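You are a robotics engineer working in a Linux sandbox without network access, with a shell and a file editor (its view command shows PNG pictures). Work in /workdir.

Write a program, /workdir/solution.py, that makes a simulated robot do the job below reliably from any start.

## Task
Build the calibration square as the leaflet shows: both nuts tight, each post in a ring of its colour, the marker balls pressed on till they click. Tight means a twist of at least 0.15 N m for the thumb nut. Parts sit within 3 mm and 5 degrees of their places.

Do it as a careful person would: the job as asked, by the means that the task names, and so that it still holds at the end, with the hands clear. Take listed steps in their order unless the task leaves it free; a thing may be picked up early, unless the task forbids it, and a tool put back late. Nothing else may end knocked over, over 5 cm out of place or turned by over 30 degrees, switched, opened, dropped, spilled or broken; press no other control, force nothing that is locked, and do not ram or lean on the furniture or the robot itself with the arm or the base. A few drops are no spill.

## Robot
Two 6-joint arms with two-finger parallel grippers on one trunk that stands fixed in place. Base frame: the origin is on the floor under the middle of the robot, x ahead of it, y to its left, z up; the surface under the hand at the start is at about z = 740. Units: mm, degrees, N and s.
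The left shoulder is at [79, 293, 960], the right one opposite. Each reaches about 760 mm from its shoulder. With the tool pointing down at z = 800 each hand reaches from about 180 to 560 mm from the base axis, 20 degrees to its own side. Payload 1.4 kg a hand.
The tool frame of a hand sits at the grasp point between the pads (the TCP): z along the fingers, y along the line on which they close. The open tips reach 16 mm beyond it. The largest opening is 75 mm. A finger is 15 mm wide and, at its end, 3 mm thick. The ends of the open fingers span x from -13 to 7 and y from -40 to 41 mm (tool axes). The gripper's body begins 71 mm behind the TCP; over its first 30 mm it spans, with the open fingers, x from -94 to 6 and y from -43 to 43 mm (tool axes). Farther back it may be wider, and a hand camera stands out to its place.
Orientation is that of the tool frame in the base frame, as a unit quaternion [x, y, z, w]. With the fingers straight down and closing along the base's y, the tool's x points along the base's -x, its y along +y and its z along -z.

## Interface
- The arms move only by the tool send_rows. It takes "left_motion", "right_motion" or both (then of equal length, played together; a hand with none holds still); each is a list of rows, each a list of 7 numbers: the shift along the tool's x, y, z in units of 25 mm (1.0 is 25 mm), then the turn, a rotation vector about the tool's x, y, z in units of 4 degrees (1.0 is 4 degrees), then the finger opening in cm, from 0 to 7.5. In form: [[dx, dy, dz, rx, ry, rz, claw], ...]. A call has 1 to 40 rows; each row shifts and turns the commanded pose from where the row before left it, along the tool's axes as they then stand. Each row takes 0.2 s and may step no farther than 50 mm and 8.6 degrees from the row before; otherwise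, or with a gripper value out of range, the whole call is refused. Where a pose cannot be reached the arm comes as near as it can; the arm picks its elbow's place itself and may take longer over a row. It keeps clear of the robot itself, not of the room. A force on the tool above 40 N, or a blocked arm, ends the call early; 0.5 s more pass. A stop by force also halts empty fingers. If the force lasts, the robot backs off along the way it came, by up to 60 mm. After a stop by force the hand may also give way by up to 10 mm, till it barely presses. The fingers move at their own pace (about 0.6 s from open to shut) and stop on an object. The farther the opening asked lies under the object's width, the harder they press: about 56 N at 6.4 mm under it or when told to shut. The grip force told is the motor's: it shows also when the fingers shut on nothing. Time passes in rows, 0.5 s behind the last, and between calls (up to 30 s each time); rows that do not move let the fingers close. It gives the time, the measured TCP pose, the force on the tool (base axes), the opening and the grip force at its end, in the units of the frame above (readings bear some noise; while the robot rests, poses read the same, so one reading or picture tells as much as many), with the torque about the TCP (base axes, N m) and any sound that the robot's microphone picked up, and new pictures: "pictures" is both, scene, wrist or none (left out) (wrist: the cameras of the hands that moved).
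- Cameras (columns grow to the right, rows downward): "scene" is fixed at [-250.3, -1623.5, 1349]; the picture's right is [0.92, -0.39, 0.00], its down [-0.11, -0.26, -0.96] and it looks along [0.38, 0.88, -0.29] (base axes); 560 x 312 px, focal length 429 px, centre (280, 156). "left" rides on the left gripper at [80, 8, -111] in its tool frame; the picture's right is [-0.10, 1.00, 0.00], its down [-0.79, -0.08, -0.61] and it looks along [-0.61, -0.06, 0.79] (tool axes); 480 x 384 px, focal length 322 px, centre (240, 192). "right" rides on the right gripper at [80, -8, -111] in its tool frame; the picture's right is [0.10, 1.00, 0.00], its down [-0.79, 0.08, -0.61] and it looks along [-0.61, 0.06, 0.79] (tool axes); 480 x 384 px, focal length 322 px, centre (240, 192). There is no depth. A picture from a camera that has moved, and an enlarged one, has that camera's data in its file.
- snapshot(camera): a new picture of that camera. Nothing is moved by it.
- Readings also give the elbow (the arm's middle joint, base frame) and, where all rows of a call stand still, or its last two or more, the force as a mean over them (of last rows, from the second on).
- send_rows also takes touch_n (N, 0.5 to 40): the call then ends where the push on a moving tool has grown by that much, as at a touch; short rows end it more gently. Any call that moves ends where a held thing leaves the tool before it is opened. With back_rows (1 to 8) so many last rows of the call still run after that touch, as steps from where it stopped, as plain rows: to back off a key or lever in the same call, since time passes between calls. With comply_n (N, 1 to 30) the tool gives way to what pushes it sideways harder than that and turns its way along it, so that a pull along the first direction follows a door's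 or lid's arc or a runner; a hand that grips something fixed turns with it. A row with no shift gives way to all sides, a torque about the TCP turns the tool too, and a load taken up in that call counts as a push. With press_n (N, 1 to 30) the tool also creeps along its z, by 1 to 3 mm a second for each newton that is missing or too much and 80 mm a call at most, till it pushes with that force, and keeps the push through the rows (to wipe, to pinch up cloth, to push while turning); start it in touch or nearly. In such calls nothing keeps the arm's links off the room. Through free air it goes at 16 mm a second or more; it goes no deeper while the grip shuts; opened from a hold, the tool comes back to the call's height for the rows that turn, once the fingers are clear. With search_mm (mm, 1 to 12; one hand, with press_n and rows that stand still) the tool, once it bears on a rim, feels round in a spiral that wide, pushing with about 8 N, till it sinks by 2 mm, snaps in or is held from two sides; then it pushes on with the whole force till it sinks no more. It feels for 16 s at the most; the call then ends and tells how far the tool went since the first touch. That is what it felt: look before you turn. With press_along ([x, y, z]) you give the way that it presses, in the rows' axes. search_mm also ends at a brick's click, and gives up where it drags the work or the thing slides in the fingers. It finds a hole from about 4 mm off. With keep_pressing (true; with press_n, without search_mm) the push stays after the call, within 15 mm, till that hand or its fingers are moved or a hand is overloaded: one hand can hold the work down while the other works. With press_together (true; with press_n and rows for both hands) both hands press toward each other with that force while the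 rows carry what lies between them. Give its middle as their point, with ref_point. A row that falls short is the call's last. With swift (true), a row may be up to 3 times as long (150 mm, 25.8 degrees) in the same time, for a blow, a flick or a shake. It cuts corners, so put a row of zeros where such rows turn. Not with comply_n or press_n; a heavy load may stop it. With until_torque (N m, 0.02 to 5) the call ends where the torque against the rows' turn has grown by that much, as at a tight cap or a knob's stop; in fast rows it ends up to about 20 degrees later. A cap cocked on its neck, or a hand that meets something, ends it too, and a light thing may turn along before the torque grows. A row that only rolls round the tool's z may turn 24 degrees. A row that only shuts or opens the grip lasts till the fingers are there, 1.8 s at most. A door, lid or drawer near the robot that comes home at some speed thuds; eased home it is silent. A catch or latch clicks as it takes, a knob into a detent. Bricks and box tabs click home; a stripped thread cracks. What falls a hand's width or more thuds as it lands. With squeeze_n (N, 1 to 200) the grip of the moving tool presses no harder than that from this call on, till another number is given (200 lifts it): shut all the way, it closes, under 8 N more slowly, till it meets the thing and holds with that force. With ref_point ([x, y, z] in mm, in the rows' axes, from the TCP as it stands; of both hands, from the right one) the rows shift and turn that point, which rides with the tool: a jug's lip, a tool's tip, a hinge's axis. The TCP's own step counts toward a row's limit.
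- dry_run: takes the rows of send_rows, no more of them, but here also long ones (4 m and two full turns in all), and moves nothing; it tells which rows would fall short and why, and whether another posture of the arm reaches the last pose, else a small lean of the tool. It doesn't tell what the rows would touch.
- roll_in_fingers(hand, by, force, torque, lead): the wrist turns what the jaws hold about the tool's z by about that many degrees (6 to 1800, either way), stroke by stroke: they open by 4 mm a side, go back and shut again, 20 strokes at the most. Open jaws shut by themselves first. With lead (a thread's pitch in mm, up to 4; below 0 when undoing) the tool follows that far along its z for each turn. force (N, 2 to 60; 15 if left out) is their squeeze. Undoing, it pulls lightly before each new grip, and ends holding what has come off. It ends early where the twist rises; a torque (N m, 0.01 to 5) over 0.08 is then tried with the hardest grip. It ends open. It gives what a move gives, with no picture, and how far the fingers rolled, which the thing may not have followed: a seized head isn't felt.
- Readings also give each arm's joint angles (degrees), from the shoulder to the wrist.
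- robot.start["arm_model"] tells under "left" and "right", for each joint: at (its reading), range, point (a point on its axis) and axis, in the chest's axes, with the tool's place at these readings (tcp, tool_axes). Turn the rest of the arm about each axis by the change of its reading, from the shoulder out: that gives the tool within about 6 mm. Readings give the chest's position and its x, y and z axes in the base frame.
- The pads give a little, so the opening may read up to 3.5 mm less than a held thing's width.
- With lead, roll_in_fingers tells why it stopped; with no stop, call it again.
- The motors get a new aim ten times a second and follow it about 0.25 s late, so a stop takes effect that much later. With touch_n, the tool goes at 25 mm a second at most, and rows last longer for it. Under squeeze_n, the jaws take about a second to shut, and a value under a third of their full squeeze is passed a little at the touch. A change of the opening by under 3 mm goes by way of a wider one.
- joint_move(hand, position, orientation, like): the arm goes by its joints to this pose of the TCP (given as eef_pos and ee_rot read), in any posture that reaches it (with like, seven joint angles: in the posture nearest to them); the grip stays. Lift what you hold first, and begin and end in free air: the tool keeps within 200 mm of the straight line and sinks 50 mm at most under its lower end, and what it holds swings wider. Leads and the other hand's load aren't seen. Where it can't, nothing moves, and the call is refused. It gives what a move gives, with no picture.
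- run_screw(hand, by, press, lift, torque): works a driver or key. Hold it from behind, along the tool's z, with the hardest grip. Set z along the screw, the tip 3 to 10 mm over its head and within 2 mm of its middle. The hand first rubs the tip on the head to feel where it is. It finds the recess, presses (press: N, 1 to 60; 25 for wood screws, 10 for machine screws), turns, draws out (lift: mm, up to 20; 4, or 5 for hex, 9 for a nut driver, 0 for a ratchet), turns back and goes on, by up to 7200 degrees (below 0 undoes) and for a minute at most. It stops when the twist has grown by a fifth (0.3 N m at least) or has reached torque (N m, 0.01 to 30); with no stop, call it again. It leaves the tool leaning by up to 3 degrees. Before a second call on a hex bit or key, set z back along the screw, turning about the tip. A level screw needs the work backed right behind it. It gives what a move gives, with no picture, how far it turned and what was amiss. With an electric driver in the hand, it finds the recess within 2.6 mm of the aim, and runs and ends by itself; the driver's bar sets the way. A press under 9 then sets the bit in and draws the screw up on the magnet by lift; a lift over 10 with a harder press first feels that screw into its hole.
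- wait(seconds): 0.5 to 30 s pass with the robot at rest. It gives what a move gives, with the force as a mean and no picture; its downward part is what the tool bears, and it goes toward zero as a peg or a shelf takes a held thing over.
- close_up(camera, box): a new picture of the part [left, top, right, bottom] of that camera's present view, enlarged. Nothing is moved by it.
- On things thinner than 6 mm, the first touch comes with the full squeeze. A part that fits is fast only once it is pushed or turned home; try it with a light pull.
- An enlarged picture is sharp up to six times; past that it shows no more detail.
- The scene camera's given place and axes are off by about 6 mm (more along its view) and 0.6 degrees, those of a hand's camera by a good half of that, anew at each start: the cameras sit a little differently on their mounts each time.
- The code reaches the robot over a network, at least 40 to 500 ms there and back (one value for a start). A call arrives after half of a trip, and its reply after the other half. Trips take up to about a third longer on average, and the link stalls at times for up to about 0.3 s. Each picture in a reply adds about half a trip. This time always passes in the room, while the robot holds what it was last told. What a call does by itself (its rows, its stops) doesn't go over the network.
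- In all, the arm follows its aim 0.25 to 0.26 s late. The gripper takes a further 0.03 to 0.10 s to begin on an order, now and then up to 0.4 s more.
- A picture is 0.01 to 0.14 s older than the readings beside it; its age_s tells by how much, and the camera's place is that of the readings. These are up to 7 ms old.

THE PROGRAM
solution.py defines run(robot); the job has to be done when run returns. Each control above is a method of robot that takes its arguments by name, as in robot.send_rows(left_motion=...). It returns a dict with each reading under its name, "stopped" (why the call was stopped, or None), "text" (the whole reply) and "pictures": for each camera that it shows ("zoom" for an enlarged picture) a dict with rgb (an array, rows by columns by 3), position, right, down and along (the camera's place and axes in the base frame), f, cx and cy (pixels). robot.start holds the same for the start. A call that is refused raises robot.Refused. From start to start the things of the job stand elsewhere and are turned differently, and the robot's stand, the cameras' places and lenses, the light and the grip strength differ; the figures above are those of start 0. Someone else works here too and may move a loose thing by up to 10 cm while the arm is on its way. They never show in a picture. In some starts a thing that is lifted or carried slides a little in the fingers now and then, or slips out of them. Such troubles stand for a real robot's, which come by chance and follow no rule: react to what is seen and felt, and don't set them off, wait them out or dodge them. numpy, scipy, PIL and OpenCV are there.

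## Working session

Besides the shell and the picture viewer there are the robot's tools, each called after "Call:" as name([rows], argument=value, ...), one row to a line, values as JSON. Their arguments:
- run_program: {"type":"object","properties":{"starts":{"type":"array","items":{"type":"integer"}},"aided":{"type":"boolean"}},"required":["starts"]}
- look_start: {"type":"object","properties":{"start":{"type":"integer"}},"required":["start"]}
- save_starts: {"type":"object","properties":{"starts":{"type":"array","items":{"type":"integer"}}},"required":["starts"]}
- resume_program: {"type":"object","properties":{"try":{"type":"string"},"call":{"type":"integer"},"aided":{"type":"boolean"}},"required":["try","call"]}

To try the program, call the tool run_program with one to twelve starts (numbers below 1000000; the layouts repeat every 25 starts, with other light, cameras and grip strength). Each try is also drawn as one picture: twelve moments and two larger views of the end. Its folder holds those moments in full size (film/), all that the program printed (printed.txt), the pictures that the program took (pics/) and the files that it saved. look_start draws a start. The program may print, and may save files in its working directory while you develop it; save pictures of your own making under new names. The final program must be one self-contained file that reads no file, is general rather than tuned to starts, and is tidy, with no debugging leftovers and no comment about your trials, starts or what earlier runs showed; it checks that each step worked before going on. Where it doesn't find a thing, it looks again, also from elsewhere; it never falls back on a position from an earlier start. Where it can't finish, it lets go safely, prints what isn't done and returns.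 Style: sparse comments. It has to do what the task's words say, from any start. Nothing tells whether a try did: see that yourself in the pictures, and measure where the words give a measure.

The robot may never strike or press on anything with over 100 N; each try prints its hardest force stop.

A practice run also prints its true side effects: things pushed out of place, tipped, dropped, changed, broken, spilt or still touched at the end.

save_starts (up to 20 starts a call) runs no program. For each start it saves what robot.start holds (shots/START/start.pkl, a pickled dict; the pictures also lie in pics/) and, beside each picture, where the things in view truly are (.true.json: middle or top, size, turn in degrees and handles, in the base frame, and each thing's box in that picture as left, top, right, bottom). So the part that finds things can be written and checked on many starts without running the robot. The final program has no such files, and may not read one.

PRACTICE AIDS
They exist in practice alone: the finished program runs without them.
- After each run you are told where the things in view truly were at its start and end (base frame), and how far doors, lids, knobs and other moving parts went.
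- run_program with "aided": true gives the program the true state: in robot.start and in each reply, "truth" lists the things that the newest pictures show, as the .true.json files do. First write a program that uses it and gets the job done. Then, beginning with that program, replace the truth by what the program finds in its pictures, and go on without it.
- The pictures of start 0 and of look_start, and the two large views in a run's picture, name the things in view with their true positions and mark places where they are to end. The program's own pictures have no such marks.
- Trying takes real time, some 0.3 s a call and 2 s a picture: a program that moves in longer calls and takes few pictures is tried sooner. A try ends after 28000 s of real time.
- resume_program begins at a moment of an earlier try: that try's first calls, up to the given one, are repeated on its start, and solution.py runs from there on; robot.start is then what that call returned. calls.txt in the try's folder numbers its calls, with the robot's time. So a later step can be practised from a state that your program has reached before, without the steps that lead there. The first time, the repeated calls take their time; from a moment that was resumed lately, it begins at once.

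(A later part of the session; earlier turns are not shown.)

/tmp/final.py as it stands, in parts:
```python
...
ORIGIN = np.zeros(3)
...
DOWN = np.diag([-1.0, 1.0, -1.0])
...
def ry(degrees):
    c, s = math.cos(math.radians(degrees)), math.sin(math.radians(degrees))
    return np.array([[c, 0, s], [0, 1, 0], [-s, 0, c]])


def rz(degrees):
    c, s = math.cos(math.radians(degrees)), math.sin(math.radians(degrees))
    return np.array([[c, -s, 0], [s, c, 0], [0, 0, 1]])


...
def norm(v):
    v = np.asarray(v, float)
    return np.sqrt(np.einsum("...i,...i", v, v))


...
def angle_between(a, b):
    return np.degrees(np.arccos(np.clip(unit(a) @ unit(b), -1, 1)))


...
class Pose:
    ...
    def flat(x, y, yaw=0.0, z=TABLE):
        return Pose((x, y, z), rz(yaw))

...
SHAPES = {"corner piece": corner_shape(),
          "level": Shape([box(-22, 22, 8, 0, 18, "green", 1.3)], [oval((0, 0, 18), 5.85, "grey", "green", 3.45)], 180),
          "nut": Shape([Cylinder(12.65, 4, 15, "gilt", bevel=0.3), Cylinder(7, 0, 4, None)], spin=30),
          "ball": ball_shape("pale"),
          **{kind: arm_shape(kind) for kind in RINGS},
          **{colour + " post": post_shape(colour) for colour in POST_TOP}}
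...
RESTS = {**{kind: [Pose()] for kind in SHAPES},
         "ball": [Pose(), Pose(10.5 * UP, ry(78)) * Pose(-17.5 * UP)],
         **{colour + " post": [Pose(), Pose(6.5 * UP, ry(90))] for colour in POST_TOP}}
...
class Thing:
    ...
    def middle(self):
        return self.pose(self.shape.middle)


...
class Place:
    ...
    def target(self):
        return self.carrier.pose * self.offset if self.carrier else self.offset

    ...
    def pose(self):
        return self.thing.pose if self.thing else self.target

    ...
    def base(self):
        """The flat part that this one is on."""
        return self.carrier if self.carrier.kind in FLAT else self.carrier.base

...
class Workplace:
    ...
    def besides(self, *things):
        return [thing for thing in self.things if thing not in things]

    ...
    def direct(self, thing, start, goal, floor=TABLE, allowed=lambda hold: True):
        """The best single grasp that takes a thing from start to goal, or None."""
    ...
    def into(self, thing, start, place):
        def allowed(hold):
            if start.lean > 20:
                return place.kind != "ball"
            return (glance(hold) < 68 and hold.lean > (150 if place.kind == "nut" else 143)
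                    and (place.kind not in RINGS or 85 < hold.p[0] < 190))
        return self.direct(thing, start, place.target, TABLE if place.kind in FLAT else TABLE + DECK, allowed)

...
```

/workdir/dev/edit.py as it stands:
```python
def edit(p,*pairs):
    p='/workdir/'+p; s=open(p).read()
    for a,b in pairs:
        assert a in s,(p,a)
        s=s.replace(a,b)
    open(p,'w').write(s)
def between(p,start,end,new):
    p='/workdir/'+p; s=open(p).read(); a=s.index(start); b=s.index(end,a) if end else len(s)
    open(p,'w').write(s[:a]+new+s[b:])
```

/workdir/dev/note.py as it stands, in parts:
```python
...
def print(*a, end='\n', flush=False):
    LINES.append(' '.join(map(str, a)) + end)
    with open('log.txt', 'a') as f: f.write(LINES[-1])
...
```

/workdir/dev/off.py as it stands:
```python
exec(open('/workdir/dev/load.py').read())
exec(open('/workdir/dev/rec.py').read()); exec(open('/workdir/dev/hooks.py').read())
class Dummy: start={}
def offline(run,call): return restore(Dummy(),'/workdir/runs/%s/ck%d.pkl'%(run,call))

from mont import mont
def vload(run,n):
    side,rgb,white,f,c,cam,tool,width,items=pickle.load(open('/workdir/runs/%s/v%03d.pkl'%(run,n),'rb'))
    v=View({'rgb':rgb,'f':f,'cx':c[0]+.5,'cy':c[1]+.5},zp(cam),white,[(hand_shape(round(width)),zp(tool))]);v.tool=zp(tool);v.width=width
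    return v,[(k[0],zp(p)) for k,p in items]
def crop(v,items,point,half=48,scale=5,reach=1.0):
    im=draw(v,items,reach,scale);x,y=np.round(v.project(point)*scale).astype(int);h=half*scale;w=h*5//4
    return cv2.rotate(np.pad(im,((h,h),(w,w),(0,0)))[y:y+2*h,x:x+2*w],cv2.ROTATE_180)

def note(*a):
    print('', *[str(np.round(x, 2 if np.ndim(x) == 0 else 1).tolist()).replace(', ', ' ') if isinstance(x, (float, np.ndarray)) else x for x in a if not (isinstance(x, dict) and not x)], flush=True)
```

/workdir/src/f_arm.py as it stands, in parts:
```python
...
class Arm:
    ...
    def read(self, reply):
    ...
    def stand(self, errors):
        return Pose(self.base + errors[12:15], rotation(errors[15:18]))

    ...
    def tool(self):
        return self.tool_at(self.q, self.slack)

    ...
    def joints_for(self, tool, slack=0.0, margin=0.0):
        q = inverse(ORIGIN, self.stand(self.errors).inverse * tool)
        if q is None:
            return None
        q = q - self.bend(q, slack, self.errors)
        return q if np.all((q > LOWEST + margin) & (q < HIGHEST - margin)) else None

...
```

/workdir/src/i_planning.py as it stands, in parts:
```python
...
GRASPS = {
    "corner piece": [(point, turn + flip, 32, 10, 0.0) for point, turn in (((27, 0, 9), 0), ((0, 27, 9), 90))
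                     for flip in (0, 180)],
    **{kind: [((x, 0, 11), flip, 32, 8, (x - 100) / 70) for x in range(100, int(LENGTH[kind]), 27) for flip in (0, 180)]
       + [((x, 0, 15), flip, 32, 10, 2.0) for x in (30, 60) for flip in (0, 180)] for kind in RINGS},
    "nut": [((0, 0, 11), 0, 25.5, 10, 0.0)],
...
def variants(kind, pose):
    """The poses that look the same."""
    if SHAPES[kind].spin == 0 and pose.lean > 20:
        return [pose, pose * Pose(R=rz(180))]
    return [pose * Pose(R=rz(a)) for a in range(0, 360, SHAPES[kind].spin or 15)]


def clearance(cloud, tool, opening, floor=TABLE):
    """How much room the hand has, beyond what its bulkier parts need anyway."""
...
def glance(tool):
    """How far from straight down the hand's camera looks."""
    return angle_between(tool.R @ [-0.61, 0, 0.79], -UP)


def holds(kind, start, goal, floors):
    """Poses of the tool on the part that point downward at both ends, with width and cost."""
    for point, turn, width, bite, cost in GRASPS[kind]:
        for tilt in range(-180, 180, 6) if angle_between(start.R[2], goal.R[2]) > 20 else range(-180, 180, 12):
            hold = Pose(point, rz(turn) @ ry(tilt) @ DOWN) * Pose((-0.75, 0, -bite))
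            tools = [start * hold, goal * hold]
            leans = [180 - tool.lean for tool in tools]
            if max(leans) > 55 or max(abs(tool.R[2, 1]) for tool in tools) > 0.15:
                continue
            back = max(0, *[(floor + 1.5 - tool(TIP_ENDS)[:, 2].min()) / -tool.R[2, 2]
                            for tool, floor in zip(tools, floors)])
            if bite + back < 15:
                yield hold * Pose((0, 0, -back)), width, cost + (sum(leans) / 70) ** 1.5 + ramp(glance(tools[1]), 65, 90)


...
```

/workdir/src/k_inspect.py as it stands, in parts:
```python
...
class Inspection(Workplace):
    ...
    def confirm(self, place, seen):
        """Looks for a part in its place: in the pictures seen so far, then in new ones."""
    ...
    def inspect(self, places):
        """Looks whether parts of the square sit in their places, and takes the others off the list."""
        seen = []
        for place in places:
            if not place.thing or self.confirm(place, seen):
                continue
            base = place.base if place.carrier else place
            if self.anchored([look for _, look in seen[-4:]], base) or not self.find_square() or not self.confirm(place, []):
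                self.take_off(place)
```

View /workdir/pics/m0.png

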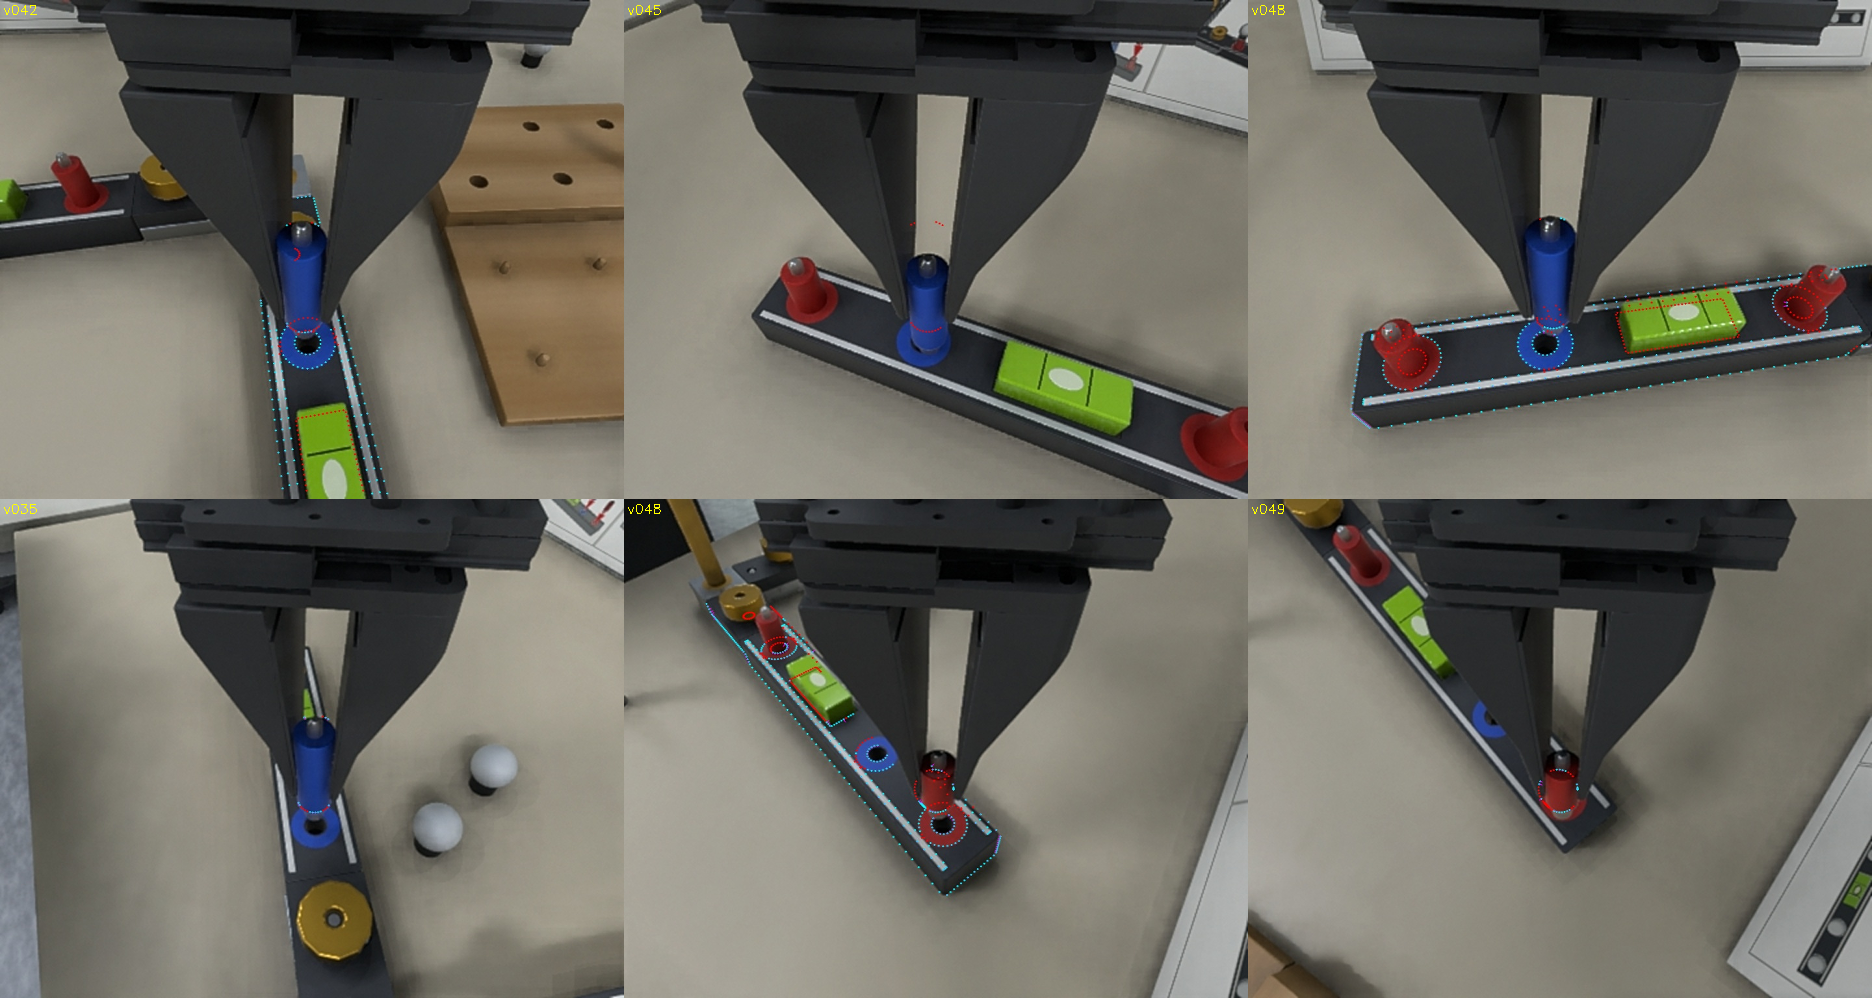

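```bash
cd /workdir && cat src/e_kinematics.py src/b_shapes.py; cat dev/plan1.py; grep -n -B12 -A4 "take off" runs/036_start9/log.txt | cut -c1-170; grep MOVE runs/036_start13/log.txt | tail -5 | cut -c1-170
```

```text
# ---------------------------------------------------------------- kinematics

UPPER_ARM, FOREARM, WRIST, TOOL = 264.0, np.array([-60.0, 0, 245]), 74.0, np.array([44.0, 0, 166.3])
LOWEST = np.array([-140.0, -85, 5, -85, -85, -115])
HIGHEST = np.array([140.0, 115, 172, 85, 85, 115])
TURNS = np.array([[1, 0, 0], [0, 1, 0], [0, 1, 0], [0, 1, 0], [0, 0, 1], [-1, 0, 0]])


def forward(base, q):
    """The tool's pose, and a direction and a point of each joint's axis."""
    turret = rz(q[0])
    shoulder = base + 20 * turret[:, 0]
    elbow = shoulder + UPPER_ARM * (turret @ ry(q[1]))[:, 2]
    knuckle = elbow + turret @ ry(q[1] + q[2]) @ FOREARM
    link = turret @ ry(q[1] + q[2] + q[3])
    wrist = knuckle + WRIST * link[:, 2]
    R = link @ rx(q[4]) @ rz(q[5])
    axes = np.array([UP, turret[:, 1], turret[:, 1], turret[:, 1], link[:, 0], R[:, 2]])
    return Pose(wrist + R @ TOOL, R), axes, np.array([base, shoulder, elbow, knuckle, wrist, wrist])


def jacobian(base, q, point=None):
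    """Shift of a point that rides with the tool (mm) and turn of the tool, per degree of each joint."""
    tool, axes, origins = forward(base, q)
    return np.vstack([np.radians(cross(axes, (tool.p if point is None else point) - origins)).T, axes.T])


def inverse(base, tool):
    wrist = tool.p - tool.R @ TOOL - base
    yaw = heading(wrist)
    M = rz(-yaw) @ tool.R
    pitch = np.arctan2(M[0, 2], M[2, 2]) % (2 * np.pi)
    x, z = np.hypot(*wrist[:2]) - 20 - WRIST * np.sin(pitch), wrist[2] - WRIST * np.cos(pitch)
    length = np.hypot(FOREARM[0], FOREARM[2])
    cosine = (x * x + z * z - UPPER_ARM ** 2 - length ** 2) / (2 * UPPER_ARM * length)
    if abs(cosine) > 0.985:
        return None
    bend = np.arccos(cosine)
    lift = np.arctan2(x, z) - np.arctan2(length * np.sin(bend), UPPER_ARM + length * np.cos(bend))
    bend += np.arctan2(-FOREARM[0], FOREARM[2])
    return np.r_[yaw, np.degrees([lift, bend, pitch - lift - bend, -np.arcsin(M[1, 2]), np.arctan2(M[1, 0], M[1, 1])])]


def gravity_levers(q):
    """Rough torques of the arm's own weight at its joints, each about 1 at its largest."""
    lift, bend, pitch, lean, roll = np.radians([q[1], q[1] + q[2], q[1] + q[2] + q[3], q[4], q[5]])
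    upper, fore = UPPER_ARM * np.sin(lift), FOREARM[0] * np.cos(bend) + FOREARM[2] * np.sin(bend)
    x, y, z = 19 * np.cos(roll), 19 * np.sin(roll), 71.3
    hand = x * np.cos(pitch) + (WRIST + y * np.sin(lean) + z * np.cos(lean)) * np.sin(pitch)
    sideways = (z * np.sin(lean) - y * np.cos(lean)) * np.cos(pitch)
    spin = -y * np.sin(pitch) - x * np.sin(lean) * np.cos(pitch)
    return np.array([0, (2 * upper + fore + hand) / 700, (fore + hand) / 350, hand / 150, sideways / 75, spin / 20])


# ---------------------------------------------------------------- shapes

def ring_points(count, phase=0.0):
    a = np.radians(phase) + np.arange(count) * 2 * np.pi / count
    return np.c_[np.cos(a), np.sin(a), np.zeros(count)]


def line_points(a, b, spacing=2.0):
    count = int(np.clip(round(norm(b - a) / spacing), 3, 40))
    return a + ((np.arange(count) + 0.5) / count)[:, None] * (b - a)


class Solid:
    """A convex body. outline(eye) gives points, tangents and outward directions of its contour."""

    def __init__(self, corners, colour):
        self.corners, self.colour = np.asarray(corners, float), colour
        self.planes = np.unique(ConvexHull(self.corners).equations.round(5), axis=0)

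    def entry(self, eye, rays, grow=0.0):
        """How far along each ray the body begins (inf: missed)."""
        slope = rays @ self.planes[:, :3].T
        slope[np.abs(slope) < 1e-9] = 1e-9
        t = (grow - self.planes[:, :3] @ eye - self.planes[:, 3]) / slope
        first, last = np.where(slope < 0, t, -np.inf).max(1), np.where(slope > 0, t, np.inf).min(1)
        return np.where((first < last) & (last > 0), first, np.inf)

    def distance(self, points):
        return (points @ self.planes[:, :3].T + self.planes[:, 3]).max(-1)


class Prism(Solid):
    def __init__(self, polygon, z0, z1, colour, bevel=0.0):
        polygon = np.asarray(polygon, float)[:, :2]
        super().__init__([(x, y, z) for x, y in polygon for z in (z0, z1)], colour)
        side = unit(np.roll(polygon, -1, 0) - polygon) @ [[0, -1, 0], [1, 0, 0]]
        before = np.roll(side, 1, 0)
        core = np.c_[polygon, np.zeros(len(polygon))]
        core -= bevel * (side + before) / (1 + (side * before).sum(1))[:, None]
        low, high = core + (z0 + bevel) * UP, core + (z1 - bevel) * UP
        rows = []
        for i in range(len(core)):
            j = (i + 1) % len(core)
            for a, b, m, n in ((low[i], low[j], side[i], -UP), (high[i], high[j], side[i], UP),
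                               (low[i], high[i], side[i], before[i])):
                rows += [(p, unit(b - a), m, n) for p in line_points(a, b)]
        self.edges, self.bevel = np.array(rows).transpose(1, 0, 2), bevel

    def outline(self, eye):
        return contour(eye, *self.edges, self.bevel)


def contour(eye, points, tangents, face, other, bevel):
    ray = eye - points
    keep = (ray * face).sum(1) * (ray * other).sum(1) < 0
    out = unit(cross(tangents, ray))
    out *= np.sign((out * (face + other)).sum(1))[:, None]
    return points + bevel * out, tangents, out, keep


def box(x0, x1, half, z0, z1, colour, bevel=0.0, yaw=0):
    corners = np.array([(x0, -half, 0), (x1, -half, 0), (x1, half, 0), (x0, half, 0)])
    return Prism(corners @ rz(yaw).T, z0, z1, colour, bevel)


class Cylinder(Solid):
    def __init__(self, radius, z0, z1, colour, at=(0, 0), bevel=0.0):
        self.at, self.radius, self.span, self.bevel = np.array([*at, 0.0]), radius, (z0, z1), bevel
        super().__init__([self.at + p * radius + z * UP for p in ring_points(16) for z in (z0, z1)], colour)

    def outline(self, eye):
        radial = ring_points(40)
        parts = []
        for z, face in ((self.span[0] + self.bevel, -UP), (self.span[1] - self.bevel, UP)):
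            rim = self.at + radial * (self.radius - self.bevel) + z * UP
            parts.append(contour(eye, rim, cross(UP, radial), radial, np.tile(face, (40, 1)), self.bevel))
        flat = (eye - self.at) * [1, 1, 0]
        spread = np.degrees(np.arccos(min(self.radius / norm(flat), 1)))
        for sign in (-1, 1):
            out = rz(sign * spread) @ unit(flat)
            foot = self.at + out * self.radius
            points = line_points(foot + self.span[0] * UP, foot + self.span[1] * UP, 1.2)
            count = len(points)
            parts.append((points, np.tile(UP, (count, 1)), np.tile(out, (count, 1)), np.ones(count, bool)))
        return [np.concatenate(column) for column in zip(*parts)]


class Backdrop(Cylinder):
    """Has no edges of its own, and drowns those of its colour."""

    def outline(self, eye):
        return [column[:0] for column in super().outline(eye)]


class Sphere(Solid):
    def __init__(self, radius, z, colour):
        self.centre, self.radius = z * UP, radius
        shell = [p * np.cos(a) + np.sin(a) * UP for a in np.radians(range(-75, 76, 30)) for p in ring_points(12)]
        super().__init__(self.centre + radius * np.array(shell + [UP, -UP]), colour)

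    def outline(self, eye):
        ray = eye - self.centre
        radial = ring_points(64) @ swing(UP, ray).T
        k = self.radius / norm(ray)
        out = radial * np.sqrt(1 - k * k) + k * unit(ray)
        return self.centre + self.radius * out, cross(unit(ray), radial), out, np.ones(64, bool)


class Mark:
    """A painted or drilled figure on an upward face."""

    def __init__(self, points, tangents, colour, around):
        self.points, self.tangents, self.colour, self.around = points, tangents, colour, around

    def outline(self, eye):
        return self.points, self.tangents, cross(self.tangents, UP), eye[2] > self.points[:, 2] + 10


def oval(centre, radius, colour, around, minor=None):
    radial, size = ring_points(36 if radius > 5 else 20), np.array([radius, minor or radius, 0])
    return Mark(centre + radial * size, unit(cross(UP, radial) * size), colour, around)


def strip(x0, x1, y0, y1, z, colour, around):
    corners = np.array([(x0, y0, z), (x1, y0, z), (x1, y1, z), (x0, y1, z)], float)
    sides = [(line_points(a, b, 1.5), unit(b - a)) for a, b in zip(corners, np.roll(corners, -1, 0))]
    return Mark(np.vstack([p for p, _ in sides]), np.vstack([np.tile(t, (len(p), 1)) for p, t in sides]),
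                colour, around)


class Shape:
    def __init__(self, solids, marks=(), spin=360):
        self.solids, self.marks, self.spin = solids, list(marks), spin
        self.corners = np.vstack([s.corners for s in solids])
        self.middle = (self.corners.min(0) + self.corners.max(0)) / 2

    def entry(self, eye, rays, grow=0.0):
        return np.min([s.entry(eye, rays, grow) for s in self.solids], 0)

    def edges(self, eye):
        """Rows of point, tangent, outward direction, colour inside, colour outside and visibility."""
        rows = []
        for item in [item for item in self.solids + self.marks if item.colour]:
            points, tangents, out, keep = item.outline(eye)
            if isinstance(item, Solid) and len(points):
                for other in self.solids:
                    if other is not item and other.colour == item.colour:
                        keep = keep & np.isinf(other.entry(eye, points + 0.8 * out - eye, 0.3))
            around = getattr(item, "around", "any")
            rows.append((points, tangents, out, np.full(len(keep), COLOURS.index(item.colour)),
                         np.full(len(keep), COLOURS.index(around)), keep))
        points, tangents, out, inside, outside, keep = [np.concatenate(column) for column in zip(*rows)]
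        keep &= self.entry(eye, points - eye, -0.15) > 1 - 1.0 / norm(points - eye)
        return points, tangents, out, inside, outside, keep
from replay import *
def job_for(st):
    class R: start=pickle.load(open(f'/workdir/shots/{st}/start.pkl','rb'))
    job=Job(R);E,T,B=pickle.load(open(f'/workdir/dev/cache_{st}.pkl','rb'))
    for a,e in zip(job.arms,E): a.errors=e;a.aim=job.parking(a)
    job.things=[Thing(k,Pose(p,r)) for k,p,r in T]
    for t in job.things: settle(t)
    job.bench=Bench.__new__(Bench);job.bench.__dict__=B
    return job
def lift_of(arm,stops): return round(max(arm.tool_at(q).p[2] for q in stops))
if __name__=='__main__':
  for st in map(int,sys.argv[1:]):
    job=job_for(st);t0=time.time();job.choose_site();print(st,'site %.1fs'%(time.time()-t0));n=0;out=[]
    try:
      for step in job.steps:
        while any(not p.thing for p in step):
            n+=1
            if n>32: raise Trouble('loop')
            m,place=job.next_move(step);arm=m.arm;a=m.start*m.hold;b=m.goal*m.hold
            q=arm.must_reach(a.raised(m.rise));s1=route(arm,q,job.bench.cloud(job.things),m.width+12);arm.aim=q;arm.held,arm.grip=m.thing,m.hold.inverse
            q=arm.must_reach(b.raised(m.rise));s2=route(arm,q,job.bench.cloud(job.besides(m.thing)),m.width);arm.aim=q;arm.held=None
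            m.thing.pose=m.goal
            if place: place.thing=m.thing
            out.append('%s%s:%s t%d c%.1f'%('' if place else '*',m.thing.kind.replace(' ','')[:5],arm.side[0],180-a.lean+.5,m.cost))
    except Trouble as e: out.append(repr(e))
    print(' | '.join(out),'%.0fs'%(time.time()-t0))
263- flat long arm [-0.0 -0.9 0.1 -0.0 0.0 -0.1] 0.84 228
264- sits blue post [0.8 0.0 -0.0 -0.1 0.3 0.0] 0.97 73
265- flat long arm [-0.1 -0.6 -0.0 0.0 0.0 0.0] 0.78 244
266- flat long arm [-0.0 1.0 -0.2 -0.0 0.0 -0.2] 0.87 167
267- sits red post [0.0 0.0 0.0 0.0 0.0 0.0] 0.0 0
268- flat long arm [0.0 -0.0 -0.0 0.0 0.0 0.0] 0.84 247
269- flat long arm [-0.0 1.0 -0.2 -0.0 0.0 -0.2] 0.87 167
270- sits red post [0.0 0.0 0.0 0.0 0.0 0.0] 0.0 0
271-[v60][v61] flat long arm [0.7 -0.0 0.0 -0.0 -0.0 0.1] 0.63 83
272- no flat long arm 0.0 0
273- flat long arm [-0.7 0.0 0.0 0.0 0.0 -0.1] 0.78 244
274- flat long arm [-0.7 1.0 -0.2 -0.0 0.0 -0.2] 0.86 166
275: take off red post
276- flat short arm [-0.4 0.3 -0.0 -0.0 -0.0 -0.2] 0.76 247
277- flat short arm [-0.8 0.4 0.3 0.0 0.0 -0.1] 0.85 231
278- sits blue post [-0.3 0.7 -0.0 0.0 -0.5 0.0] 0.98 64
279- flat short arm [-0.0 0.0 -0.0 -0.0 -0.0 0.0] 0.82 262
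[v110][ck908 2172s] MOVE red post right aside [420.5 -180.1 746.5] [420.5 -180.0 746.5] 0.36 6.0
[v113][ck920 2200s] MOVE red post right aside [420.9 -179.9 746.5] [420.5 -180.0 746.5] 0.36 6.0
[v116][ck932 2228s] MOVE red post right aside [421.2 -181.9 746.5] [420.5 -180.0 746.5] 0.36 6.0
[v119][ck944 2257s] MOVE red post right aside [420.8 -177.2 746.5] [420.5 -180.0 746.5] 0.36 6.0
[v122][ck956 2285s] MOVE red post right aside [419.9 -178.1 746.5] [420.5 -180.0 746.5] 0.36 6.0
```

```bash
cd /workdir/dev && cat ../src/h_bench.py && ls ../runs/036_start5/ck8* ../runs/036_start17/ck* | tr '\n' ' '; python - <<'E'
exec(open('off.py').read())
import glob,re
def last(run): return max(int(re.findall(r'ck(\d+)',f)[0]) for f in glob.glob(f'/workdir/runs/{run}/ck*.pkl'))
for run,kinds in (('036_start5',['ball']),('036_start17',['long arm','short arm','red post'])):
    job,_,_=offline(run,last(run))
    for t in job.loose:
        if t.kind not in kinds: continue
        print(run,t.kind,t.pose.p.round(),round(t.pose.yaw),[round(norm(t.middle[:2]-a.stand(a.errors).p[:2])) for a in job.arms],[round(norm(t.middle[:2]-a.base[:2])) for a in job.arms])
        cloud=job.bench.cloud(job.besides(t))
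        for hold,width,cost in holds(t.kind,t.pose,t.pose,(740,740)):
            for arm in job.arms:
                g=[round(clearance(cloud,p*hold,width+13),1) for p in variants(t.kind,t.pose) if arm.joints_for(p*hold,margin=3) is not None]
                if g: print('   ',arm.side,round(glance(hold)),hold.p.round(),g)
E
cd ..; python - <<'E'
import cv2,numpy as np
a=[cv2.imread(f'runs/036_start{s}/film.png') for s in (17,)]
print(a[0].shape); cv2.imwrite('pics/m0.png',a[0][-a[0].shape[0]*2//5:])
E
```

```text
# ---------------------------------------------------------------- the bench

CELL = 5.0
GROUND = np.stack(np.meshgrid(np.arange(140, 900, CELL), np.arange(-780, 640, CELL), [TABLE], indexing="ij"), -1)[:, :, 0]
ROBOT_BODY = np.array([(155, y, z) for y in range(-420, 421, 12) for z in range(755, 876, 20)] + [
    (60 + 60 * x, y0 + 60 * y, z) for x, y, _ in ring_points(24) for y0 in (-300, 300) for z in range(880, 1021, 20)])


@functools.lru_cache(maxsize=None)
def surface(kind):
    points = []
    for solid in SHAPES[kind].solids:
        low, high = solid.corners.min(0), solid.corners.max(0)
        grid = np.array(list(itertools.product(*[np.linspace(a, b, int((b - a) / 7) + 2) for a, b in zip(low, high)])))
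        points += [solid.corners, grid[np.abs(solid.distance(grid) + 1.5) < 1.6]]
    return np.vstack(points)


def disc(radius):
    return cv2.getStructuringElement(cv2.MORPH_ELLIPSE, (2 * round(radius / CELL) + 1,) * 2).astype(bool)


def hull_of_largest(mask):
    labels, count = ndimage.label(mask)
    if not count:
        return mask
    cells = np.argwhere(labels == 1 + np.argmax(np.bincount(labels.ravel())[1:]))[:, ::-1].astype(np.int32)
    return cv2.fillConvexPoly(np.zeros(mask.shape, np.uint8), cv2.convexHull(cells), 1) > 0


def ground_picture(looks):
    """The bench from above: the middle colour of all views."""
    layers = []
    for look in looks:
        look.refresh()
        points = GROUND.reshape(-1, 3)
        seen = (unit(look.camera.p - points)[:, 2] > 0.42) & look.inside(look.project(points))
        seen[seen] = look.sees(points[seen], grow=4)
        rgb = cv2.blur(look.sample(look.project(GROUND)), (2, 2))
        layers.append(np.where(seen.reshape(GROUND.shape[:2])[..., None], np.dstack([tint(rgb), rgb[..., 1]]), np.inf))
    layers = np.sort(layers, 0)
    count = np.isfinite(layers).sum(0, keepdims=True)
    return np.take_along_axis(layers, np.maximum(count - 1, 0) // 2, 0)[0].transpose(2, 0, 1)


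def board_points(blob):
    """A sign that leans back from the blob's near edge."""
    columns = np.flatnonzero(blob.any(0))
    x, y = GROUND[blob.argmax(0)[columns], columns, :2].T
    half = len(y) // 2
    slope = np.clip(np.median((x[-half:] - x[:half]) / (y[-half:] - y[:half])), -0.5, 0.5)
    start = np.median(x - slope * y)
    foot = y[np.abs(x - start - slope * y) < 20]
    lean = rz(-np.degrees(np.arctan(slope))) @ ry(29) @ UP
    return [np.array([start + slope * y - 4, y, TABLE]) + t * lean
            for y in np.arange(foot.min() - 10, foot.max() + 16, 10) for t in range(0, 400, 10)]


class Bench:
    """Where the bench is bare, and what stands on it besides the parts."""

    def __init__(self, looks, things):
        shade, light = ground_picture(looks)
        bare = (np.abs(shade) < 0.06) & (light > 0.5)
        self.top = hull_of_largest(ndimage.binary_opening(bare, disc(10)))
        parts = self.covered(things, 22)
        wood = hull_of_largest(ndimage.binary_opening(self.top & (shade < WOOD), disc(15)))
        other = self.top & ~bare & ~parts & ~wood & np.isfinite(shade)
        pale = other & (shade > 0.06) & (shade < 0.25) & (light > 0.8)
        pale = ndimage.binary_opening(ndimage.binary_closing(pale, disc(10)), disc(10))
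        bulky = ndimage.binary_opening(other & (light < 0.65) & ~ndimage.binary_dilation(pale, disc(15)), disc(20))
        points = [ROBOT_BODY, GROUND[wood] + 18 * UP] + [GROUND[bulky][::3] + z * UP for z in (25, 50, 75)]
        labels, count = ndimage.label(pale)
        points += [board_points(labels == i) for i in range(1, count + 1)
                   if (labels == i).any(0).sum() * CELL > 60 and (labels == i).sum() > 100]
        self.points = np.vstack(points)
        free = self.top & np.isfinite(shade) & ~wood & ~bulky & ~ndimage.binary_opening(other, np.ones((2, 2)))
        self.room = ndimage.distance_transform_edt(np.pad(free, 1))[1:-1, 1:-1] * CELL

    @staticmethod
    def cells(points):
        index = np.round((np.asarray(points)[..., :2] - GROUND[0, 0, :2]) / CELL).astype(int)
        return tuple(np.moveaxis(np.clip(index, 0, np.array(GROUND.shape[:2]) - 1), -1, 0))

    def covered(self, things, margin):
        mask = np.zeros(GROUND.shape[:2], bool)
        for thing in things:
            mask[self.cells(thing.pose(surface(thing.kind)))] = True
        return ndimage.binary_dilation(mask, disc(margin))

    def room_among(self, things):
        """For each cell, how far the nearest thing or edge is."""
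        return np.minimum(self.room, ndimage.distance_transform_edt(~self.covered(things, 5)) * CELL + 2)

    def cloud(self, things):
        return np.vstack([self.points] + [thing.pose(surface(thing.kind)) for thing in things])
../runs/036_start17/ck28.pkl ../runs/036_start17/ck33.pkl ../runs/036_start17/ck40.pkl ../runs/036_start17/ck45.pkl ../runs/036_start17/ck53.pkl ../runs/036_start17/ck59.pkl ../runs/036_start17/ck66.pkl ../runs/036_start17/ck69.pkl ../runs/036_start17/ck72.pkl ../runs/036_start17/ck75.pkl ../runs/036_start17/ck77.pkl ../runs/036_start17/ck79.pkl ../runs/036_start17/ck81.pkl ../runs/036_start17/ck83.pkl ../runs/036_start5/ck801.pkl ../runs/036_start5/ck803.pkl ../runs/036_start5/ck805.pkl ../runs/036_start5/ck807.pkl ../runs/036_start5/ck809.pkl 036_start5 ball [ 701. -352.  740.] 176 [912, 647] [914, 643]
    right 86 [-6.  0. 24.] [np.float64(-23.3), np.float64(-23.0), np.float64(-22.8), np.float64(-22.7), np.float64(-21.1)]
036_start17 red post [ 711. -372.  740.] 52 [933, 659] [936, 655]
    right 86 [-4.  0. 30.] [np.float64(17.5), np.float64(17.5), np.float64(17.5), np.float64(9.0), np.float64(-2.1)]
036_start17 red post [ 395. -367.  740.] -8 [745, 346] [746, 342]
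    right 86 [-4.  0. 30.] [np.float64(17.5), np.float64(17.5), np.float64(17.5), np.float64(17.5), np.float64(17.5), np.float64(17.5), np.float64(-7.1), np.float64(-6.8), np.float64(17.5), np.float64(17.5), np.float64(17.5), np.float64(17.5)]
    right 74 [-3.  0. 30.] [np.float64(19.8), np.float64(19.8), np.float64(19.8), np.float64(19.8), np.float64(19.8), np.float64(19.8), np.float64(19.8), np.float64(15.2), np.float64(15.2), np.float64(19.1), np.float64(19.8), np.float64(19.8), np.float64(19.8)]
    right 62 [-2.  0. 31.] [np.float64(19.7), np.float64(19.7), np.float64(19.7), np.float64(19.7), np.float64(19.7), np.float64(19.7), np.float64(19.7), np.float64(19.7), np.float64(19.7), np.float64(19.7), np.float64(19.7), np.float64(19.7), np.float64(19.7), np.float64(19.7)]
    right 50 [-1.  0. 31.] [np.float64(20.1), np.float64(20.1), np.float64(20.1), np.float64(20.1), np.float64(20.1), np.float64(20.1), np.float64(20.1), np.float64(20.1), np.float64(20.1), np.float64(20.1), np.float64(20.1), np.float64(20.1), np.float64(20.1), np.float64(20.1), np.float64(20.1)]
    right 38 [ 1.  0. 31.] [np.float64(21.0), np.float64(21.0), np.float64(21.0), np.float64(21.0), np.float64(21.0), np.float64(21.0), np.float64(21.0), np.float64(21.0), np.float64(21.0), np.float64(21.0), np.float64(21.0), np.float64(21.0), np.float64(21.0), np.float64(21.0), np.float64(21.0), np.float64(21.0)]
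    right 26 [ 2.  0. 31.] [np.float64(20.1), np.float64(20.1), np.float64(20.1), np.float64(20.1), np.float64(20.1), np.float64(20.1), np.float64(20.1), np.float64(20.1), np.float64(20.1), np.float64(20.1), np.float64(20.1), np.float64(20.1), np.float64(20.1), np.float64(20.1), np.float64(20.1), np.float64(20.1), np.float64(20.1)]
    right 14 [ 3.  0. 30.] [np.float64(14.6), np.float64(15.2), np.float64(13.9), np.float64(13.8), np.float64(11.3), np.float64(11.6), np.float64(14.9), np.float64(18.3), np.float64(18.3), np.float64(19.7), np.float64(19.7), np.float64(19.7), np.float64(19.7), np.float64(19.7), np.float64(19.7), np.float64(19.7), np.float64(15.5)]
    right 2 [ 4.  0. 29.] [np.float64(-3.9), np.float64(-7.5), np.float64(-7.1), np.float64(-2.3), np.float64(-0.5), np.float64(-0.5), np.float64(19.8), np.float64(19.8), np.float64(19.8), np.float64(19.8), np.float64(19.8)]
    right 10 [ 5.  0. 28.] [np.float64(-23.2), np.float64(-18.2), np.float64(-17.5), np.float64(-5.3), np.float64(1.1), np.float64(1.1), np.float64(1.1), np.float64(1.1)]
036_start17 long arm [715. 158. 740.] -96 [696, 716] [699, 712]
036_start17 short arm [669. 468. 740.] -87 [614, 899] [618, 897]
(1000, 1280, 3)
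```

View /workdir/pics/m0.png

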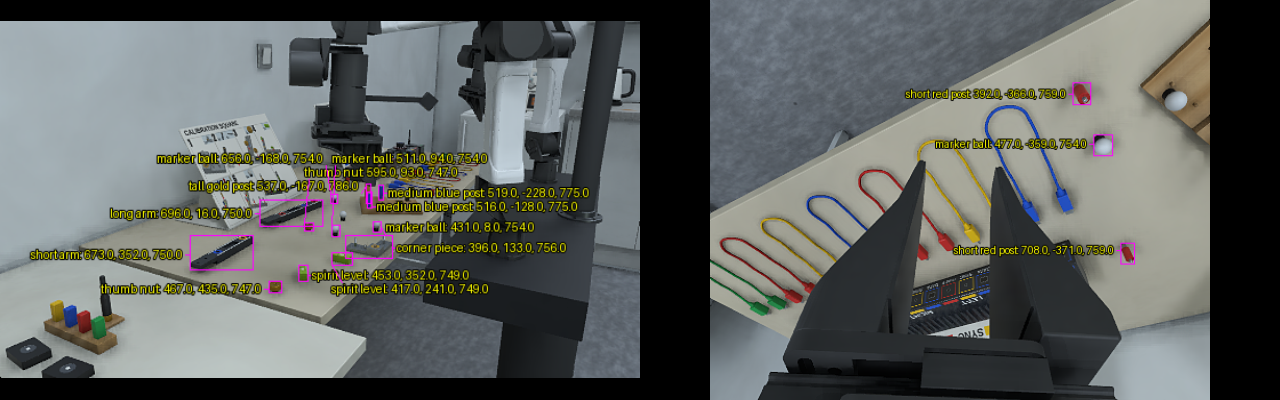

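```bash
cd /workdir/dev && python - <<'E'
from edit import *
edit('src/e_kinematics.py',
 ("def inverse(base, tool):","def inverse(base, tool, strict=True):"),
 ('''    if abs(cosine) > 0.985:
        return None
    bend = np.arccos(cosine)''','''    if abs(cosine) > (0.98 if strict else 1.1):
        return None
    bend = np.arccos(np.clip(cosine, -0.995, 0.995))'''))
edit('src/f_arm.py',
 ("q = inverse(ORIGIN, self.stand(self.errors).inverse * tool)","q = inverse(ORIGIN, self.stand(self.errors).inverse * tool, margin >= 0)"))
edit('src/i_planning.py',
 ('''        for tilt in range(-180, 180, 6) if angle_between(start.R[2], goal.R[2]) > 20 else range(-180, 180, 12):
            hold = Pose(point, rz(turn) @ ry(tilt) @ DOWN) * Pose((-0.75, 0, -bite))
''','''        for tilt in range(-180, 180, 3):
            hold = Pose(point, rz(turn) @ ry(tilt) @ DOWN) * Pose((-0.75, 0, -bite))
'''),
 ('''            if max(leans) > 55 or max(abs(tool.R[2, 1]) for tool in tools) > 0.15:
''','''            if max(leans) > 55 or max(abs(tool.R[2, 1]) for tool in tools) > 0.15 or max(leans) < 29 and tilt % 12:
'''))
edit('src/k_inspect.py',
 ('''            if not place.thing or self.confirm(place, seen):
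                continue
''','''            balls = [other for other in self.places if other.carrier is place and other.kind == "ball" and other.thing]
            if not place.thing or any(self.confirm(other, seen) for other in balls + [place]):
                if place.thing:
                    place.thing.doubtful = False
                continue
'''))
E
cat > /tmp/t.py <<'E'
exec(open('off.py').read())
job,_,_=offline('036_start13',956)
t=[t for t in job.loose if t.kind=='red post'][0]
place=[p for p in job.places if p.kind=='red post' and not p.thing][0]
print(t.pose.p,t.pose.yaw,place.target.p)
cloud=job.bench.cloud(job.besides(t))
for goal,fl in ((place.target,760),(Pose.flat(420,-180),740)):
  for hold,width,cost in holds(t.kind,t.pose,goal,(740,fl)):
    for arm in job.arms[1:]:
        there=cloud[cloud[:,2]>fl+1]
        g=[round(clearance(cloud,p*hold,width+13)) for p in variants(t.kind,t.pose) if arm.joints_for(p*hold,margin=3) is not None]
        h=[round(clearance(there,p*hold,width+13,fl)) for p in variants(t.kind,goal) if arm.joints_for(p*hold,margin=3) is not None]
        print('   ',arm.side,[round(glance(p*hold)) for p in variants(t.kind,t.pose)],round(glance(goal*hold)),hold.p.round(),g,max(h,default=None))
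E
python /tmp/t.py
```

```text
[ 419.93 -178.06  746.5 ] 87.9962719465675 [ 531.58 -123.7   749.  ]
    right [2, 178] 92 [-11.   0.  34.] [] -5
    right [1, 179] 89 [-10.   0.  34.] [] 4
    right [4, 176] 86 [-10.   0.  35.] [] 12
    right [7, 173] 83 [-9.  0. 36.] [] 15
    right [10, 170] 80 [-9.  0. 36.] [] 15
    right [13, 167] 77 [-9.  0. 37.] [] 16
    right [16, 164] 74 [-8.  0. 37.] [] 16
    right [2, 178] 92 [-11.   0.  34.] [] 6
    right [1, 179] 89 [-10.   0.  34.] [] 15
    right [4, 176] 86 [-10.   0.  35.] [] 23
    right [7, 173] 83 [-9.  0. 36.] [] 26
    right [10, 170] 80 [-9.  0. 36.] [] 26
    right [13, 167] 77 [-9.  0. 37.] [] 27
    right [16, 164] 74 [-8.  0. 37.] [] 27
```

```bash
cd /workdir/dev && python - <<'E'
from edit import *
edit('src/i_planning.py',
 ('''    if SHAPES[kind].spin == 0 and pose.lean > 20:
        return [pose, pose * Pose(R=rz(180))]
''','''    if SHAPES[kind].spin == 0 and pose.lean > 20:
        return [pose]
'''),
 ('''    for point, turn, width, bite, cost in GRASPS[kind]:
        for tilt in range(-180, 180, 3):
            hold = Pose(point, rz(turn) @ ry(tilt) @ DOWN)''','''    lying = SHAPES[kind].spin == 0 and start.lean > 20
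    for point, turn, width, bite, cost in GRASPS[kind]:
        for tilt, flip in itertools.product(range(-180, 180, 3), (0, 180) if lying else (0,)):
            hold = Pose(point, rz(turn + flip) @ ry(tilt) @ DOWN)'''))
E
cat > /tmp/t.py <<'E'
exec(open('off.py').read())
job,_,_=offline('036_start13',956)
t=[t for t in job.loose if t.kind=='red post'][0]
place=[p for p in job.places if p.kind=='red post' and not p.thing][0]
job.things=[x for x in job.things if x.kind!='ball']
for kind in ('red post','blue post','gold post'):
  t.kind,t.shape,place.kind=kind,SHAPES[kind],kind
  for xy in ((330,-200),(420,-180),(500,-200)):
    out=[]
    for yaw in range(0,360,30):
        t.pose=Pose.flat(*xy,yaw)*RESTS[kind][1]
        m=job.into(t,t.pose,place); n=job.direct(t,t.pose,Pose.flat(*xy))
        out.append('%d:'%yaw+'/'.join('%s%d,%d'%(k.arm.side[0],glance(k.start*k.hold),glance(k.goal*k.hold)) if k else '-' for k in (m,n)))
    print(kind,xy,' '.join(out))
E
python /tmp/t.py
```

```text
red post (330, -200) 0:-/- 30:-/- 60:-/- 90:-/- 120:-/- 150:-/- 180:-/- 210:-/- 240:r85,4/r79,10 270:r85,4/r79,10 300:-/- 330:-/-
red post (420, -180) 0:-/- 30:-/- 60:-/- 90:-/- 120:-/- 150:-/- 180:r85,4/- 210:r85,4/- 240:r85,4/- 270:-/- 300:-/- 330:-/-
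red post (500, -200) 0:-/- 30:-/- 60:-/- 90:-/- 120:-/- 150:-/- 180:r85,4/- 210:r85,4/- 240:-/- 270:-/- 300:-/- 330:-/-
blue post (330, -200) 0:-/- 30:-/- 60:-/- 90:-/- 120:-/- 150:-/- 180:-/- 210:-/- 240:r85,4/r79,10 270:r85,4/r79,10 300:-/- 330:-/-
blue post (420, -180) 0:-/- 30:-/- 60:-/- 90:-/- 120:-/- 150:r76,13/- 180:r85,4/r85,4 210:r85,4/r85,4 240:r85,4/r85,4 270:r76,13/- 300:-/- 330:-/-
blue post (500, -200) 0:-/- 30:-/- 60:-/- 90:-/- 120:-/- 150:-/- 180:r85,4/r85,4 210:r85,4/r85,4 240:-/- 270:-/- 300:-/- 330:-/-
gold post (330, -200) 0:-/- 30:-/- 60:-/- 90:-/- 120:-/- 150:-/- 180:-/- 210:-/- 240:r85,4/r79,10 270:r85,4/r79,10 300:-/- 330:-/-
gold post (420, -180) 0:-/- 30:-/- 60:-/- 90:-/- 120:-/- 150:r76,13/- 180:r85,4/r85,4 210:r85,4/r85,4 240:r85,4/r85,4 270:r76,13/- 300:-/- 330:-/-
gold post (500, -200) 0:-/- 30:-/- 60:-/- 90:-/- 120:-/- 150:-/- 180:r85,4/r85,4 210:r85,4/r85,4 240:-/- 270:-/- 300:-/- 330:-/-
```

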